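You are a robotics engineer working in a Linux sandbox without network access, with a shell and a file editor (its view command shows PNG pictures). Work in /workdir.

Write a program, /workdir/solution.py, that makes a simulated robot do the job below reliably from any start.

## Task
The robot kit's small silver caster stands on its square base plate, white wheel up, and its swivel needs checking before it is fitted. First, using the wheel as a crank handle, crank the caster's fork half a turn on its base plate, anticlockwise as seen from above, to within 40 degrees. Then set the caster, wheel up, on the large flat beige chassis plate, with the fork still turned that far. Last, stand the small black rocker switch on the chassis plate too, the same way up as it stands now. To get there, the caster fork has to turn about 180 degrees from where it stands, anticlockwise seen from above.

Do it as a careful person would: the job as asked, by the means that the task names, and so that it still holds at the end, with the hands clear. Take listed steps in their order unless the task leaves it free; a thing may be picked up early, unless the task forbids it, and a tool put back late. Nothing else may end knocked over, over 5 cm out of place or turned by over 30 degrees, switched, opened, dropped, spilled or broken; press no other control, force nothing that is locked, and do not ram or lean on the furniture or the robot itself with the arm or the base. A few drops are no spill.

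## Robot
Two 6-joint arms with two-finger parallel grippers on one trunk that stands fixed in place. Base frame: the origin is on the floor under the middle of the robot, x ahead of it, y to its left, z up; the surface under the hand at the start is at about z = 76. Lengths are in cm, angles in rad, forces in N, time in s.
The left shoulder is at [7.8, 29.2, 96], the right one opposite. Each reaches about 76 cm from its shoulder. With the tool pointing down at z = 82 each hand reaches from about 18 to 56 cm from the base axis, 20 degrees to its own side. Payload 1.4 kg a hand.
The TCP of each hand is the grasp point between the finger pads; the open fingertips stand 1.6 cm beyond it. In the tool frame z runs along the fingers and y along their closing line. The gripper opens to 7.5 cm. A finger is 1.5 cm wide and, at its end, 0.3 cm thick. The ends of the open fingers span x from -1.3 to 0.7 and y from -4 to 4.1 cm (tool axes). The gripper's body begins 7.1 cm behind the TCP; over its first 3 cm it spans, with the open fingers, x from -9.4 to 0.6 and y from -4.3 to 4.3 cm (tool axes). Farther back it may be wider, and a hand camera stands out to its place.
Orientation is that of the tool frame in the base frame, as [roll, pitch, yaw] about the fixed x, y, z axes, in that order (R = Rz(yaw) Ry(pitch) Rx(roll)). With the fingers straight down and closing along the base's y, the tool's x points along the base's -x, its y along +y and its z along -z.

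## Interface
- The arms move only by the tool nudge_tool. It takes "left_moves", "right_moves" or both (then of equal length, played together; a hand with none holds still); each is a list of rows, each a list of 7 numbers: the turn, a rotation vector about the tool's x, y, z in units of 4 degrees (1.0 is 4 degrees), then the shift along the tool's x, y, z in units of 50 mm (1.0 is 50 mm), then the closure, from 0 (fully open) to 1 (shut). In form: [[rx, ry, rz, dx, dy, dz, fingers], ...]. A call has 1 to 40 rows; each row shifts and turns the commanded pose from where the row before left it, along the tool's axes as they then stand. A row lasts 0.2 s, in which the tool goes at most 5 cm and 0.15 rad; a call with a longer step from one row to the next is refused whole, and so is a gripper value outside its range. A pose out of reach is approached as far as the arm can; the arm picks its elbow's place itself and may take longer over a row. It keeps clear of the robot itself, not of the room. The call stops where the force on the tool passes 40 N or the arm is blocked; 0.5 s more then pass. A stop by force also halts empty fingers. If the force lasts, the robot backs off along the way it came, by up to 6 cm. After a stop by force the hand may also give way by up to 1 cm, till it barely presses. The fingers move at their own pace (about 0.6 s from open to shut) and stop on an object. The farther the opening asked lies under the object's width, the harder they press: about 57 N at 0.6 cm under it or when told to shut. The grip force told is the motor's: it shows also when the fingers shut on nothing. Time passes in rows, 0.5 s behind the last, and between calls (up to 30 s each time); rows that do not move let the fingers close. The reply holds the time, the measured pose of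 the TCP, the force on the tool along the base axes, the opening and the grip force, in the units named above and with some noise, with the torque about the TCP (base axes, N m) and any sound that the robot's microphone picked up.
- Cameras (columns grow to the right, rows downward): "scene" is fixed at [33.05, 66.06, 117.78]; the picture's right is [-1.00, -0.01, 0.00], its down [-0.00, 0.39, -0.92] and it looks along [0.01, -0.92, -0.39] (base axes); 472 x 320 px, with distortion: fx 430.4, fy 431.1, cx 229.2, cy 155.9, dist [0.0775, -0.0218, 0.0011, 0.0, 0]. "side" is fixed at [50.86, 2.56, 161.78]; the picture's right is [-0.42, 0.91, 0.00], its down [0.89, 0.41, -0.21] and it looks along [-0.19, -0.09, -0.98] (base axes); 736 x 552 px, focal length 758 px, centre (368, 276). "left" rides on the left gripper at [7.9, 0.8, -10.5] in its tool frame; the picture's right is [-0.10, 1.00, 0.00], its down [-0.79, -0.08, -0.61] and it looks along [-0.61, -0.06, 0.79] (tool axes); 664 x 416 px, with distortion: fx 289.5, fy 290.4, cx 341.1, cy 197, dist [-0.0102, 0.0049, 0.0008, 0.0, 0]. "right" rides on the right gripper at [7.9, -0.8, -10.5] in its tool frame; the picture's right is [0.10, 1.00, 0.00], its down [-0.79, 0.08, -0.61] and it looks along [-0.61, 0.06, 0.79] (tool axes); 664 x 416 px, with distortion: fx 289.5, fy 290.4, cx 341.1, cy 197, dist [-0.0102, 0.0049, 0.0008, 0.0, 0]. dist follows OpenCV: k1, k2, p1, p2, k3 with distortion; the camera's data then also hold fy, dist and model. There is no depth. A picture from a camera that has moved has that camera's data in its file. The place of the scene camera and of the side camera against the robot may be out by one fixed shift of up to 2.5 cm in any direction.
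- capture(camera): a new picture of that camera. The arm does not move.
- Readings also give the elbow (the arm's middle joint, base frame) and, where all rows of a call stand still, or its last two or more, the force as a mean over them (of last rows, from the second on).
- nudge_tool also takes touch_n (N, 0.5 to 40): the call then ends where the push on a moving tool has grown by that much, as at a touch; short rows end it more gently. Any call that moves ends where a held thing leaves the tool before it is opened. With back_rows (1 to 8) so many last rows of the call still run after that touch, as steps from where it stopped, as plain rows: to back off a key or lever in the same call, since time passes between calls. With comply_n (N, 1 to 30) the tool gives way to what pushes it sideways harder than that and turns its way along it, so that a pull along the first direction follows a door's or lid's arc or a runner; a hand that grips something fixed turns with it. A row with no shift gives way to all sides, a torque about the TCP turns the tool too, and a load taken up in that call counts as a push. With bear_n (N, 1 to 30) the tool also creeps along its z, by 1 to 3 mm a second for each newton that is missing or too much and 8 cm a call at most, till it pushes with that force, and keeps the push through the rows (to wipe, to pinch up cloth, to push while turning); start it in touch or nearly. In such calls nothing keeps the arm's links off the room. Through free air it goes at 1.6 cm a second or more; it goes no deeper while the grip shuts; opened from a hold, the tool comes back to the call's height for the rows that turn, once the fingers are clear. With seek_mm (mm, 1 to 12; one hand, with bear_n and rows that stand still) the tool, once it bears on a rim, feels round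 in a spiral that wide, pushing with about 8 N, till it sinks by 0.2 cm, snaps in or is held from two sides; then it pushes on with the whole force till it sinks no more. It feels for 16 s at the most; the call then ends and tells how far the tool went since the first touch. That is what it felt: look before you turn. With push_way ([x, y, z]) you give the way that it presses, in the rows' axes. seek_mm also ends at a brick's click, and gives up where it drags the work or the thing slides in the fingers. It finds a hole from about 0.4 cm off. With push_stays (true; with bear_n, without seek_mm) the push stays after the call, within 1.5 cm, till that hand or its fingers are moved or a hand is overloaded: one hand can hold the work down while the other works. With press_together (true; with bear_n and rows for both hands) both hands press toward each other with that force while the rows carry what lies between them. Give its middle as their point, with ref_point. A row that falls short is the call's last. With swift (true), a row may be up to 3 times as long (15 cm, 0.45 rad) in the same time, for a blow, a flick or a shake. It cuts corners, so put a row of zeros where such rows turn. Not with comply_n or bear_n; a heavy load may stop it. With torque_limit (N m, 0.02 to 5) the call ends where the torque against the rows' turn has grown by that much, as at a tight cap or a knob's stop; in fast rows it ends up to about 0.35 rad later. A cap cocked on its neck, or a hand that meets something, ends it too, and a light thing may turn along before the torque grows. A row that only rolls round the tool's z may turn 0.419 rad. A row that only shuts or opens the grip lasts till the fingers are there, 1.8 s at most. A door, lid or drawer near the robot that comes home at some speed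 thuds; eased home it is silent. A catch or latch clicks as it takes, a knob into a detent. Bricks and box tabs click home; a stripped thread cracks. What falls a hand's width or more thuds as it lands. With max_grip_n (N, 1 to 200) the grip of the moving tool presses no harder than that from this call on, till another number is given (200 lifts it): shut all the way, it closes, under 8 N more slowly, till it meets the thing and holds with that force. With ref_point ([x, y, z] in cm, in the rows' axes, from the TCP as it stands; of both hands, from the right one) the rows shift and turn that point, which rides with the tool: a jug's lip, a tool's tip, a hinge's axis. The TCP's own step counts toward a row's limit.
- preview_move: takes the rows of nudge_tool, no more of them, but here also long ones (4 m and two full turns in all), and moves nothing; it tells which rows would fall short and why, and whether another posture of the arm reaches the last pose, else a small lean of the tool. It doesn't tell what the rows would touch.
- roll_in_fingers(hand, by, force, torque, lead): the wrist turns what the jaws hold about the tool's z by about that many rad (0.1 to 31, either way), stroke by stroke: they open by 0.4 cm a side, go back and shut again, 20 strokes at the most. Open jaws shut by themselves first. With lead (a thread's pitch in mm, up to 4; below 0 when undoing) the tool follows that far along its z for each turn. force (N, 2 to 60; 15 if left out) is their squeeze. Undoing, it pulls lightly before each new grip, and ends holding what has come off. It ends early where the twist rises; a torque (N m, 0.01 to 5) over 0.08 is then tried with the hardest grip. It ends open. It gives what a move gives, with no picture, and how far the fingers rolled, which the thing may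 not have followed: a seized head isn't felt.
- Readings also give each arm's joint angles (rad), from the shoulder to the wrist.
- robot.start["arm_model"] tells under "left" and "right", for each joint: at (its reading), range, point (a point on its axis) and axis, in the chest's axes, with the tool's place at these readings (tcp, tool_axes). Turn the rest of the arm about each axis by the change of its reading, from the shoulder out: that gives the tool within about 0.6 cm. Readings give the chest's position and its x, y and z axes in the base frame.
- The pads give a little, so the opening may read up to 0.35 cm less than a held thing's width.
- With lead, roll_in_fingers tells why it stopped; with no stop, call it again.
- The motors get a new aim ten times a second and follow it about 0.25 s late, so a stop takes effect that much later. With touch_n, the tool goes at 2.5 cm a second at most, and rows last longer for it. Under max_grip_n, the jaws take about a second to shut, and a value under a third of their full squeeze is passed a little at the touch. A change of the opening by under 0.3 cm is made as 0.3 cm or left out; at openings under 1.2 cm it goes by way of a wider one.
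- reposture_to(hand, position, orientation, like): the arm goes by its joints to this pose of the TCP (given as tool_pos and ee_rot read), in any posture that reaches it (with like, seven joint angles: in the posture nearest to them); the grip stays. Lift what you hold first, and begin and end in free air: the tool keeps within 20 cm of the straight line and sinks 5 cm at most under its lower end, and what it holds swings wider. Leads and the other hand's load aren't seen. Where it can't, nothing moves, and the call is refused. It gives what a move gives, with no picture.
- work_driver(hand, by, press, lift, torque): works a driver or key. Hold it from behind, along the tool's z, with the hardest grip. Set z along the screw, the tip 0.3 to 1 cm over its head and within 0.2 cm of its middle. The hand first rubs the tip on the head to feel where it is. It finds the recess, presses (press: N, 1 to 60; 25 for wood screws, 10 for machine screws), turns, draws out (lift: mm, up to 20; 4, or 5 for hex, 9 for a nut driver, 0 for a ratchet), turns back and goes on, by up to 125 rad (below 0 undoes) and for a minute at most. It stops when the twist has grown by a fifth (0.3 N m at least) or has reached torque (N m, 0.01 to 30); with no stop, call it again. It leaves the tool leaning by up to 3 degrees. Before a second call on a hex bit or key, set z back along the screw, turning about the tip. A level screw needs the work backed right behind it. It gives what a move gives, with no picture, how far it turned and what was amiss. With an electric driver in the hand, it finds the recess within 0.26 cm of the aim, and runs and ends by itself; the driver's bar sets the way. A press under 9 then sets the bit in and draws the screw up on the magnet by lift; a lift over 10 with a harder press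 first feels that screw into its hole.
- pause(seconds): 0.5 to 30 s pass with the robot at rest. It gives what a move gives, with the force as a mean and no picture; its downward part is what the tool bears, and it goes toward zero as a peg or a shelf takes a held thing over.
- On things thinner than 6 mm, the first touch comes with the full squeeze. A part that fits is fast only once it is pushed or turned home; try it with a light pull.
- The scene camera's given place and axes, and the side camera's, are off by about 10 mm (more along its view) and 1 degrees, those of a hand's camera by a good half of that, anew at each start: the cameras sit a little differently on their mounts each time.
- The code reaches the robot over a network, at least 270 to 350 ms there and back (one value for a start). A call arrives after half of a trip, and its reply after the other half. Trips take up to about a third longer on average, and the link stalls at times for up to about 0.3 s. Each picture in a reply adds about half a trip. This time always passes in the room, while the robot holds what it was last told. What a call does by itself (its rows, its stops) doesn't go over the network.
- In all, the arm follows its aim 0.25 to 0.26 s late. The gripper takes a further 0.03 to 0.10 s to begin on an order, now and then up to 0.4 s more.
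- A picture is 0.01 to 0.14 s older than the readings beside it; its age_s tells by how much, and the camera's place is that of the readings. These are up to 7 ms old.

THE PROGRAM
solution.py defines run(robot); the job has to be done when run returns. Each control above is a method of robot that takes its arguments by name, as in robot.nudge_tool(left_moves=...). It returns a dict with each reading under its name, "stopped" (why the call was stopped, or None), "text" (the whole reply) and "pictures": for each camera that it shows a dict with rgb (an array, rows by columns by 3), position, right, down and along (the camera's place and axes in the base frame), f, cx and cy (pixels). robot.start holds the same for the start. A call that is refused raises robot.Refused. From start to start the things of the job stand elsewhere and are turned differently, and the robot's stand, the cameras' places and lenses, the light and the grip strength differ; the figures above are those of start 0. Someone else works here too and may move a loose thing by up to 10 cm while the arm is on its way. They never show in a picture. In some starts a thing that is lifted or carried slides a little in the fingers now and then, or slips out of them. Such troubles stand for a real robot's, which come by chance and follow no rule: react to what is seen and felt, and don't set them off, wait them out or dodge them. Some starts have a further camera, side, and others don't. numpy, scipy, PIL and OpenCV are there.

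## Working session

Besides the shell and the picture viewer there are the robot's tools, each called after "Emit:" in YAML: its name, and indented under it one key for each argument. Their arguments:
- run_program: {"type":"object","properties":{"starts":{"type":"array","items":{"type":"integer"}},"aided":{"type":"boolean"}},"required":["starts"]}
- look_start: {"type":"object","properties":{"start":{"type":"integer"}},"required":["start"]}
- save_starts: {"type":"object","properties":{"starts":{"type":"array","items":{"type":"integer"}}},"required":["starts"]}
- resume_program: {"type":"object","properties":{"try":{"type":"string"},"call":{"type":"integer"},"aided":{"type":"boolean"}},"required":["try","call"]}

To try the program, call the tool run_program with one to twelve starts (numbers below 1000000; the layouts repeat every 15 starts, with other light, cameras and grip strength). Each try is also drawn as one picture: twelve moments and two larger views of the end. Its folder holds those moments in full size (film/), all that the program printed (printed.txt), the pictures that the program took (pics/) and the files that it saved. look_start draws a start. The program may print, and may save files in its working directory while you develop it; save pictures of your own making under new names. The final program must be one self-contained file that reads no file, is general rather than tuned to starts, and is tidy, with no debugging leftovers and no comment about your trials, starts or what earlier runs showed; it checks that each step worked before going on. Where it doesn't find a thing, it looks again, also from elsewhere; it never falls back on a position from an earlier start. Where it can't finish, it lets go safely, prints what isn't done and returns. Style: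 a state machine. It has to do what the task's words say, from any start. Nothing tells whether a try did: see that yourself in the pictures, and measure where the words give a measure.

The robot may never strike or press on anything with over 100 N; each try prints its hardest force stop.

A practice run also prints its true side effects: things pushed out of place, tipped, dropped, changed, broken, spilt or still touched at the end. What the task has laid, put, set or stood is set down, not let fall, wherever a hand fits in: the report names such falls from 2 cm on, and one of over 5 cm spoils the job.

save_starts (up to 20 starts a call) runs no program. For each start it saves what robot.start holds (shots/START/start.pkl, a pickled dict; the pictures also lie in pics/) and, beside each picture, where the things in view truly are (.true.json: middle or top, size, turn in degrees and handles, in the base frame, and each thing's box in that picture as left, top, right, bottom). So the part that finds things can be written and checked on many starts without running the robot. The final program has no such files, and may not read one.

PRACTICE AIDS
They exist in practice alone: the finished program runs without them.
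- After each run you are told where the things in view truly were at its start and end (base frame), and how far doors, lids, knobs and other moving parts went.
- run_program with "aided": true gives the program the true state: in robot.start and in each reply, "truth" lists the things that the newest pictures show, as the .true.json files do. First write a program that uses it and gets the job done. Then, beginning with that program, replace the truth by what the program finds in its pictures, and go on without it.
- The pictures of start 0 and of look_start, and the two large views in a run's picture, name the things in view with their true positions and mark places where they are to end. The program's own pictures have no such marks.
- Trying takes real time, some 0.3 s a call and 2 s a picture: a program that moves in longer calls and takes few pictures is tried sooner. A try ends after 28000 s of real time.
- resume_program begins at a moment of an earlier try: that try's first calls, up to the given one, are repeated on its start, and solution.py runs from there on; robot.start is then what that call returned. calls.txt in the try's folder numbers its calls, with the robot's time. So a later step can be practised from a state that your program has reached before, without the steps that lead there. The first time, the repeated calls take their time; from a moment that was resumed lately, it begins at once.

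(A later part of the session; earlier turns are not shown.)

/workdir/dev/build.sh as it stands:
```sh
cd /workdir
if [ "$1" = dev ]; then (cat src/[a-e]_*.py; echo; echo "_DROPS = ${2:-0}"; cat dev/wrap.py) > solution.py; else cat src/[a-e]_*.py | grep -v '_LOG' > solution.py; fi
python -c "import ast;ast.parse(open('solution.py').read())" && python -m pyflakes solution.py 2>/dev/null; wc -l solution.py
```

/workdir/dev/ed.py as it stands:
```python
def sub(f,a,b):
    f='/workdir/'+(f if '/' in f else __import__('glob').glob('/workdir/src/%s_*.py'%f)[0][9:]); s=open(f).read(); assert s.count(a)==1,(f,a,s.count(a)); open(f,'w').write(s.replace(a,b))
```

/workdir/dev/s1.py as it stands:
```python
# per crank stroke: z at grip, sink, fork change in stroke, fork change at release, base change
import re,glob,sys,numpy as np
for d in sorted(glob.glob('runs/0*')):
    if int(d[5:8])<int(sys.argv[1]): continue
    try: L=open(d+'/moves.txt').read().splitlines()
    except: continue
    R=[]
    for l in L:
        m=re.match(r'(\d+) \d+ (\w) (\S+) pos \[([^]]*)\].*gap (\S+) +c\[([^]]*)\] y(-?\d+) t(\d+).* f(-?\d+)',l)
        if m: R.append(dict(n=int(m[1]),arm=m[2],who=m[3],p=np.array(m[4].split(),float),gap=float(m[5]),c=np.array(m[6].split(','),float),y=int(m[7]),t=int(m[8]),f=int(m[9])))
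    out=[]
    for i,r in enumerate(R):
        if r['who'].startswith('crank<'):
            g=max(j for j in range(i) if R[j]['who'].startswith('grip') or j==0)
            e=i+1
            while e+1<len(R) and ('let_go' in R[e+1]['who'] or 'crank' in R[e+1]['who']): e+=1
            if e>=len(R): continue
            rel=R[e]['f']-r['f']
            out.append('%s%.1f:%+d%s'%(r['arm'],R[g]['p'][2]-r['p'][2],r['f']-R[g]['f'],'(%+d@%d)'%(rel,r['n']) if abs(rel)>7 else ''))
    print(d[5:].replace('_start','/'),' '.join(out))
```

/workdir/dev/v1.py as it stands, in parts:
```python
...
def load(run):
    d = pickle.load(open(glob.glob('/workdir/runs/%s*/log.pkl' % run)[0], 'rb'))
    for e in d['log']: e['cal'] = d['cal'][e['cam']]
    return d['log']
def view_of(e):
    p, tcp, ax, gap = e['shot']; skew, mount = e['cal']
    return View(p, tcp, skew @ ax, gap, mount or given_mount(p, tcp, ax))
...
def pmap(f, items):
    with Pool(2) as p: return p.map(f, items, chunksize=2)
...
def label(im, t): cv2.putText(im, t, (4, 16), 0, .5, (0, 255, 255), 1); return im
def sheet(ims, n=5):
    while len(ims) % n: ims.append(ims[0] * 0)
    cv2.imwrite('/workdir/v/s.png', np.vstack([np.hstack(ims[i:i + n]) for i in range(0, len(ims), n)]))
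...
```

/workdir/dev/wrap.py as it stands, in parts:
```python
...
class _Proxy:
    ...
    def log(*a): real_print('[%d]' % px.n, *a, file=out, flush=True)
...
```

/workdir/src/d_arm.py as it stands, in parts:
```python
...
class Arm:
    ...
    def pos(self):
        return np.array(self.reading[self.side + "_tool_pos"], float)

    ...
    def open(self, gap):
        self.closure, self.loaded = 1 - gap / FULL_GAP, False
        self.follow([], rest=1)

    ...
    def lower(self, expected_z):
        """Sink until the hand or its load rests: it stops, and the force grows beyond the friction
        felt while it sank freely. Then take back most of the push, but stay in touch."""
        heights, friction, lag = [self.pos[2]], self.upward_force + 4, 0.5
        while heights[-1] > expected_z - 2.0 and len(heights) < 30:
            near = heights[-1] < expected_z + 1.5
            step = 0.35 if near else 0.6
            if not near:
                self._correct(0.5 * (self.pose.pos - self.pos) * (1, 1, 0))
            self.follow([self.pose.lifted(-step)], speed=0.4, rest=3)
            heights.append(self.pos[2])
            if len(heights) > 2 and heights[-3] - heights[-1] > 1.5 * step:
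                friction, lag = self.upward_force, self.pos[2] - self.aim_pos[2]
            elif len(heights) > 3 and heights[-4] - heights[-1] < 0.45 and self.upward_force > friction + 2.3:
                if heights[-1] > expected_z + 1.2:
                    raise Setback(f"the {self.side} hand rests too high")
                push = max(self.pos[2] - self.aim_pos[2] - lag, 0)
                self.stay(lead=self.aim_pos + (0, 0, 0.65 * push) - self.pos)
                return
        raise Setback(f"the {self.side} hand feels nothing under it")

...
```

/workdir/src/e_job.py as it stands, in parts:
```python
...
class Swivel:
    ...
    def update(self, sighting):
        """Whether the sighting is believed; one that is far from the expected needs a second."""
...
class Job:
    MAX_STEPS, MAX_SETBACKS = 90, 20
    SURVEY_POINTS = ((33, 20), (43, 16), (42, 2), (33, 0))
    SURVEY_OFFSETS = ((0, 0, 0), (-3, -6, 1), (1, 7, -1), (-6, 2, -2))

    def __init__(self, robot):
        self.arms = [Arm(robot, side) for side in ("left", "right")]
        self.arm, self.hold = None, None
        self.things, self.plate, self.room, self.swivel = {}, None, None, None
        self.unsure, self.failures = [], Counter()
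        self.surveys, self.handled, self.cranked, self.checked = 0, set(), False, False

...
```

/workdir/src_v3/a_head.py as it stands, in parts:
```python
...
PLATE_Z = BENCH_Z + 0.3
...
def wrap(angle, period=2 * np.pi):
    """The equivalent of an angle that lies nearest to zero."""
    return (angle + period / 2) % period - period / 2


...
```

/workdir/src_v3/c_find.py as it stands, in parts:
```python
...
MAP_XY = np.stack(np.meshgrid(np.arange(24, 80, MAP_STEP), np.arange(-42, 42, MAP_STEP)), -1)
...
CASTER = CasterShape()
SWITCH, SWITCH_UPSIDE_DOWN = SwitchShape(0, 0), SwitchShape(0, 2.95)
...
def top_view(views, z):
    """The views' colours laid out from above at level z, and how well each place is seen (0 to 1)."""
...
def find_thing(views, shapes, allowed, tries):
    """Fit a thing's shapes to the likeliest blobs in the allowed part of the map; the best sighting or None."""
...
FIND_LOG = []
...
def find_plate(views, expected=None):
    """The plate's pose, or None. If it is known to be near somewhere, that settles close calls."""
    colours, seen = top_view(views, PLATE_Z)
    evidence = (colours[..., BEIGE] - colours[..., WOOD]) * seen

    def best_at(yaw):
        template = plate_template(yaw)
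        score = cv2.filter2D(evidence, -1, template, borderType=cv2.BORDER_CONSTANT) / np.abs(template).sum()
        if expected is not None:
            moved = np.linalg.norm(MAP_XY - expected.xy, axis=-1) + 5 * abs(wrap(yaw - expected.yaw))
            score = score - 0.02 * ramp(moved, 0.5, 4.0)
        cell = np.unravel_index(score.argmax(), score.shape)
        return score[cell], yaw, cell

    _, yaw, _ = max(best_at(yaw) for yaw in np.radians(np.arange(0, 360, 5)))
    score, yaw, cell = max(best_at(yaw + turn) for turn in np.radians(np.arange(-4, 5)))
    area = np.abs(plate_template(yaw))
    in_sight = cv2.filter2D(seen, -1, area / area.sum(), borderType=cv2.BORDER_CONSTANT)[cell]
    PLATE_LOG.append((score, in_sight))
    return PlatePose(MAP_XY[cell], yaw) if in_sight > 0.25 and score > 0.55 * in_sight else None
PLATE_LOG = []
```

```bash
cd /workdir && cat > dev/s3.py <<'E'
import re,glob,sys,numpy as np,ast
np.set_printoptions(precision=2,suppress=True,linewidth=200)
C,S,F,PS,PA,LK,SK=[],[],[],[],[],{},[]
for d in sorted(glob.glob('runs/0*')):
    if int(d[5:8])<int(sys.argv[1]): continue
    try: L=open(d+'/log.txt').read().splitlines()
    except: continue
    for i,l in enumerate(L):
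        if ' survey ' in l:
            m=re.search(r'(\[\[.*\]\]) skew (.*)',l)
            if m:
                x=ast.literal_eval(m[1])
                if len(x)==2 and 'caster' in l and 'switch' in l and x[0] and x[1]: C.append((max(x[0]),d[5:])); S.append((max(x[1]),d[5:])); F+= [(v,d[5:]) for y in x for v in sorted(y)[:-1]]
                else: print(d,x)
                if '[0. 0. 0.]' in m[2] and 'caster' in l: SK.append(d)
        m=re.search(r'plate \d+ .*\[([\d. ]+)\] \|',l)
        if m:
            s,v=map(float,m[1].split()); (PS if i+1<len(L) and ' survey ' in L[i+1] else PA).append((round(s/max(v,.01),2),v,d[5:]+l.split()[0]))
        m=re.search(r'look \d+ \w z(\S+) (\w+) .* sc (\S+)',l)
        if m: LK.setdefault(m[2],[]).append(float(m[3]))
print('caster',len(C),sorted(C)[:6]); print('switch',sorted(S)[:6]); print('false',sorted(F)[-6:]); print('plate survey',sorted(PS)[:6]); print('plate near',len(PA),sorted(PA)[:8]); print('noskew',SK)
for k,v in LK.items(): print(k,len(v),np.percentile(v,[0,1,5,25,50]))
E
python dev/s3.py 13
```

```text
runs/016_start72 [[0.9, 0.63, 0.86, 0.4, 0.16, 0.54, 0.88, 0.3, 0.53, 0.25, 0.26, 0.21, 0.23, 0.37]]
caster 60 [(0.029999999329447746, '013_start49'), (0.029999999329447746, '013_start54'), (0.029999999329447746, '013_start55'), (0.029999999329447746, '013_start56'), (0.029999999329447746, '013_start57'), (0.029999999329447746, '013_start57')]
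switch [(0.019999999552965164, '013_start56'), (0.019999999552965164, '013_start58'), (0.029999999329447746, '013_start54'), (0.029999999329447746, '013_start57'), (0.03999999910593033, '013_start49'), (0.03999999910593033, '013_start55')]
false [(1.02, '016_start74'), (1.02, '018_start102'), (1.03, '016_start72'), (1.03, '016_start72'), (1.03, '016_start72'), (1.03, '016_start74')]
plate survey [(0.6, 1.0, '014_start64[20]'), (0.6, 1.0, '017_start92[20]'), (0.61, 1.0, '016_start76[40]'), (0.62, 1.0, '015_start64[20]'), (0.63, 1.0, '016_start77[20]'), (0.65, 1.0, '013_start49[20]')]
plate near 314 [(0.56, 0.71, '016_start74[289]'), (0.59, 0.68, '018_start104[175]'), (0.6, 0.67, '018_start104[173]'), (0.6, 0.82, '017_start92[176]'), (0.62, 0.52, '014_start61[198]'), (0.62, 0.63, '016_start70[131]'), (0.62, 0.81, '017_start92[180]'), (0.62, 0.87, '013_start59[1034]')]
noskew []
caster 639 [0.   0.91 0.98 1.11 1.15]
switch 200 [0.83 0.83 0.98 1.19 1.27]
switchS 53 [0.61 0.62 0.64 0.87 0.95]
switchE 22 [0.94 0.96 1.04 1.14 1.19]
switchU 21 [0.92 0.92 0.94 1.08 1.19]
```

```bash
cd /workdir && cat > dev/v13.py <<'E'
# all surveys: true and false scores for caster, switch, plate
exec(open('/workdir/dev/v1.py').read())
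def one(d):
    L=load(d.split('/')[-1]); out=[]
    if len(L)<8 or L[0]['cal'][1] is None or L[4]['cal'][1] is None: return out
    views=[view_of(e) for e in L[:8]]; T={}
    for e in L[:8]: T.update(e['truth'])
    if not all(k in T for k in ('caster','rocker switch','chassis plate')): return out
    p=find_plate(views); sc=PLATE_LOG[-1]; tp=T['chassis plate']
    perr=None if p is None else (np.linalg.norm(p.xy-tp['centre'][:2]), np.degrees(wrap(p.yaw-np.radians(tp['yaw']))))
    # plate masked out
    tv=top_view
    def masked(v,z):
        c,s=tv(v,z); return c,s*(np.linalg.norm(MAP_XY-tp['centre'][:2],axis=-1)>13).astype(np.float32)
    globals()['top_view']=masked; find_plate(views); fs=PLATE_LOG[-1]; globals()['top_view']=tv
    allowed=np.min([np.linalg.norm(MAP_XY-(6,s*30),axis=-1) for s in (1,-1)],axis=0)<69
    res={}
    globals()['PLAIN']=9
    for name,shape in (('caster',CASTER),('rocker switch',SWITCH)):
        find_thing(views,[shape],allowed,tries=8); c=np.array(T[name]['centre'][:2])
        ss=[(k,s.score,np.linalg.norm(s.pos[:2]-c),s.pos) for k,s in enumerate(FIND_LOG[-1])]
        tr=[s for s in ss if s[2]<3.5]; fa=[s for s in ss if s[2]>=3.5]
        res[name]=(max([s[1] for s in tr],default=0),tr[0][0] if tr else -1,max([s[1] for s in fa],default=0),max(fa,key=lambda s:s[1])[3][:2].round() if fa else None)
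        allowed=allowed&(np.linalg.norm(MAP_XY-c,axis=-1)>2.7)
    return [(d.split('/')[-1],sc,perr,fs,res)]
runs={}
for d in sorted(glob.glob('/workdir/runs/0*')):
    if int(d.split('/')[-1][:3])>=int(sys.argv[1]) and os.path.exists(d+'/log.pkl'): runs[d.split('start')[1]]=d
R=sum(pmap(one,list(runs.values())),[])
pickle.dump(R,open('/workdir/dev/v13.pkl','wb'))
print(len(R))
for k in ('caster','rocker switch'):
    print(k,'true low',sorted((round(float(r[4][k][0]),2),r[4][k][1],r[0]) for r in R)[:6]); print('  ranks',np.bincount([r[4][k][1]+1 for r in R])); print('  false high',sorted(((round(float(r[4][k][2]),2),r[0],r[4][k][3]) for r in R),key=lambda x:-x[0])[:6])
print('plate true',sorted((round(float(r[1][0]/r[1][1]),2),r[0]) for r in R)[:6]); print('plate false',sorted((round(float(r[3][0]/r[3][1]),2),round(float(r[3][0]),2),r[0]) for r in R)[-5:]); print('perr',np.abs([r[2] for r in R if r[2]]).max(0))
E
timeout 570 python dev/v13.py 13
```

```text
36
caster true low [(0.9, 0, '016_start72'), (1.02, 1, '013_start57'), (1.03, 0, '018_start102'), (1.07, 0, '015_start66'), (1.07, 0, '019_start74'), (1.07, 0, '019_start81')]
  ranks [ 0 32  4]
  false high [(0.86, '013_start57', array([71., 17.])), (0.86, '015_start64', array([66., -1.])), (0.86, '016_start72', array([70., 17.])), (0.85, '017_start86', array([68.,  0.])), (0.85, '018_start106', array([73., 16.])), (0.84, '013_start49', array([67., -1.]))]
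rocker switch true low [(1.18, 0, '019_start96'), (1.22, 1, '017_start78'), (1.24, 1, '019_start81'), (1.26, 0, '013_start53'), (1.26, 0, '016_start68'), (1.26, 0, '018_start99')]
  ranks [ 0 31  5]
  false high [(0.91, '019_start81', array([66., 17.])), (0.91, '018_start106', array([75., 16.])), (0.9, '013_start54', array([71., 17.])), (0.9, '015_start66', array([67., 17.])), (0.9, '018_start102', array([76., 17.])), (0.89, '017_start90', array([68., 17.]))]
plate true [(0.6, '017_start92'), (0.62, '015_start64'), (0.63, '016_start77'), (0.65, '013_start49'), (0.65, '017_start79'), (0.66, '016_start76')]
plate false [(0.41, 0.25, '017_start88'), (0.42, 0.22, '016_start72'), (0.43, 0.23, '018_start102'), (0.43, 0.27, '017_start78'), (0.46, 0.27, '015_start63')]
perr [1.01 3.  ]
```

```bash
cd /workdir && cat > dev/v14.py <<'E'
exec(open('/workdir/dev/v1.py').read())
ims=[]
for r in sys.argv[1:]:
    r,_,i=r.partition(':'); L=load(r); es=L[:8] if not i else [e for e in L if e['n']==int(i)][:1]; views=[view_of(e) for e in es]
    c,s=top_view(views,PLATE_Z); ims.append(label(cv2.resize((255*c[...,::-1]*s[...,None]).astype(np.uint8).transpose(1,0,2)[::-1,::-1].copy(),(420,280)),r))
    ims.append(cv2.resize(views[-2 if not i else 0].rgb[...,::-1],(420,280)))
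sheet(ims[0::2]+ims[1::2],len(ims)//2)
E
python dev/v14.py 017_start92 015_start64 016_start74:289
```

```text
(no output)
```

View /workdir/v/s.png

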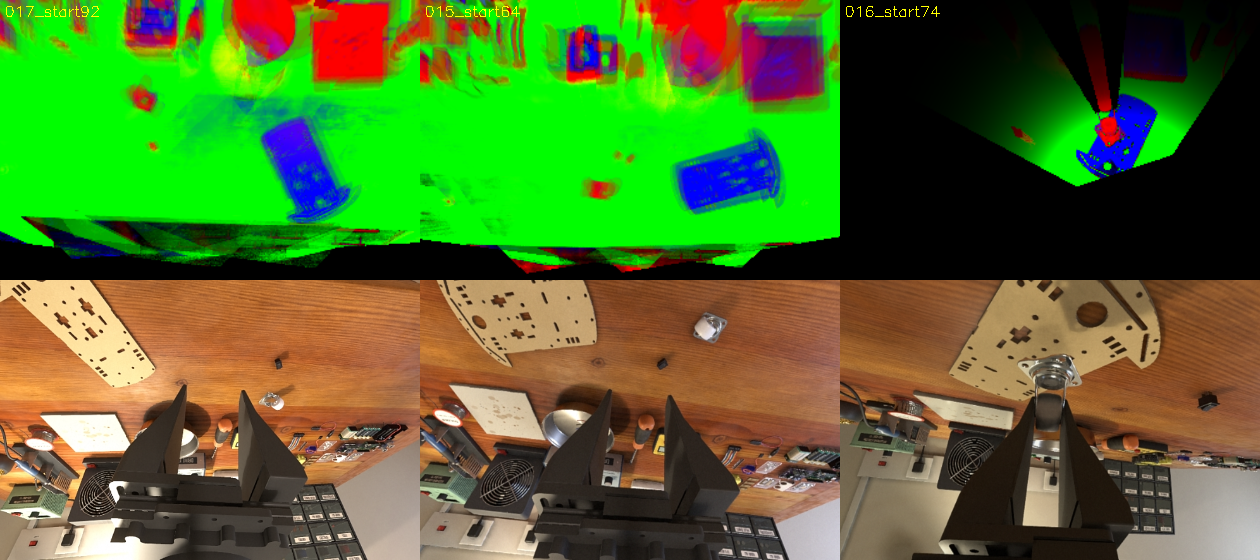

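```bash
cd /workdir && python - <<'E'
import re,glob,numpy as np
np.set_printoptions(precision=2,suppress=True,linewidth=200)
D=[];G={};SB={}
for d in sorted(glob.glob('runs/0*')):
    if int(d[5:8])<13: continue
    try: L=open(d+'/log.txt').read().splitlines()
    except: continue
    g=None
    for l in L:
        m=re.search(r'grasp (\w+) (\w+) turn (\S+) askew (\S+) lean (\S+) width (\S+)',l)
        if m: g=m.groups()
        m=re.search(r'lowered \[([^]]*)\] expected (\S+)',l)
        if m and g: D.append((round(float(m[1].split()[2])-float(m[2]),2),d[5:]+l.split()[0],g[1],g[4]))
        m=re.search(r'gripped \[[^]]*\] (\S+)',l)
        if m and g: G.setdefault((g[1],g[5]),[]).append(float(m[1]))
        m=re.search(r'setback: (.*)',l)
        if m: k=re.sub(r'left|right|[\d.]+','_',m[1])[:60]; SB.setdefault(k,[]).append(d[5:].replace('_start','/'))
v=np.array([x[0] for x in D]); print(len(v),v.mean(),v.std()); D.sort(); print(D[:5]); print(D[-6:])
for k,v in G.items(): print(k,len(v),np.percentile(v,[0,5,50,95,100]))
for k,v in SB.items(): print(len(v),k,sorted(set(v))[-6:])
E
```

```text
120 -0.23491666666666663 0.46612050629519497
[(-1.28, '016_start74[407]', 'switch', '30'), (-1.03, '016_start74[303]', 'caster', '35'), (-0.93, '019_start81[188]', 'caster', '15'), (-0.92, '019_start96[240]', 'switch', '25'), (-0.91, '016_start77[207]', 'caster', '5')]
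[(0.62, '016_start77[68]', 'caster', '20'), (0.65, '014_start64[321]', 'switchE', '-37'), (0.68, '015_start65[221]', 'caster', '10'), (0.75, '019_start97[76]', 'caster', '25'), (0.82, '016_start67[67]', 'caster', '25'), (1.61, '015_start63[387]', 'switchU', '-37')]
('caster', '2.4') 121 [2.38 2.4  2.42 2.43 2.44]
('caster', '1.9') 55 [1.82 1.83 1.86 1.89 1.91]
('switch', '1.05') 43 [0.95 0.95 0.98 1.01 1.03]
('switchS', '1.5') 9 [1.45 1.46 1.47 1.48 1.48]
('switch', '1.5') 4 [1.46 1.46 1.48 1.5  1.5 ]
('switchE', '1.05') 6 [0.95 0.95 0.96 0.97 0.97]
('switchU', '1.0') 2 [0.95 0.95 0.96 0.97 0.97]
4 the switch needs another grip ['013/49', '014/64', '015/64', '017/79']
4 the fingers closed to _ cm on the caster ['013/55', '016/77']
3 the _ arm stopped in row _ (_ hand): the held thing _ the to ['013/55', '015/63']
5 the caster has been moved ['013/55', '014/61', '017/78', '018/102', '018/97']
17 the caster does not stand where it was ['013/55', '013/57', '013/59']
1 the caster needs another grip ['013/55']
2 the _ arm stopped in row _ (_ hand): the force on the tool p ['013/57', '015/66']
2 the _ arm is at the end of its reach ['013/57', '014/64']
13 dropped on purpose ['014/63', '014/64', '015/63', '015/64', '015/65', '015/66']
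8 the _ arm has lost what it held ['014/61', '015/65', '016/74', '017/79', '018/97', '018/99']
2 the _ hand does not get to its place ['015/63']
6 the switch has been moved ['015/65']
1 the caster is not in sight ['016/72']
2 the caster is not where it was ['016/74', '017/86']
22 the _ fingertips are not clear in the pictures ['016/76', '018/96']
1 the _ fingers closed to _ cm instead of _ cm ['018/97']
```

```bash
cd /workdir && python - <<'E'
exec(open('dev/ed.py').read())
sub('c','score > 0.55 * in_sight','score > 0.45 * in_sight')
sub('d','expected_z + 1.2:','expected_z + 1.5:')
sub('d','near = heights[-1] < expected_z + 1.5','near = heights[-1] < expected_z + 1.7')
sub('e','SURVEY_OFFSETS = ((0, 0, 0), (-3, -6, 1),','SURVEY_OFFSETS = ((0, 0, 0), (6, 1, -3), (-3, -6, 1),')
E
sh dev/build.sh dev 0
```

```text
1371 solution.py
```

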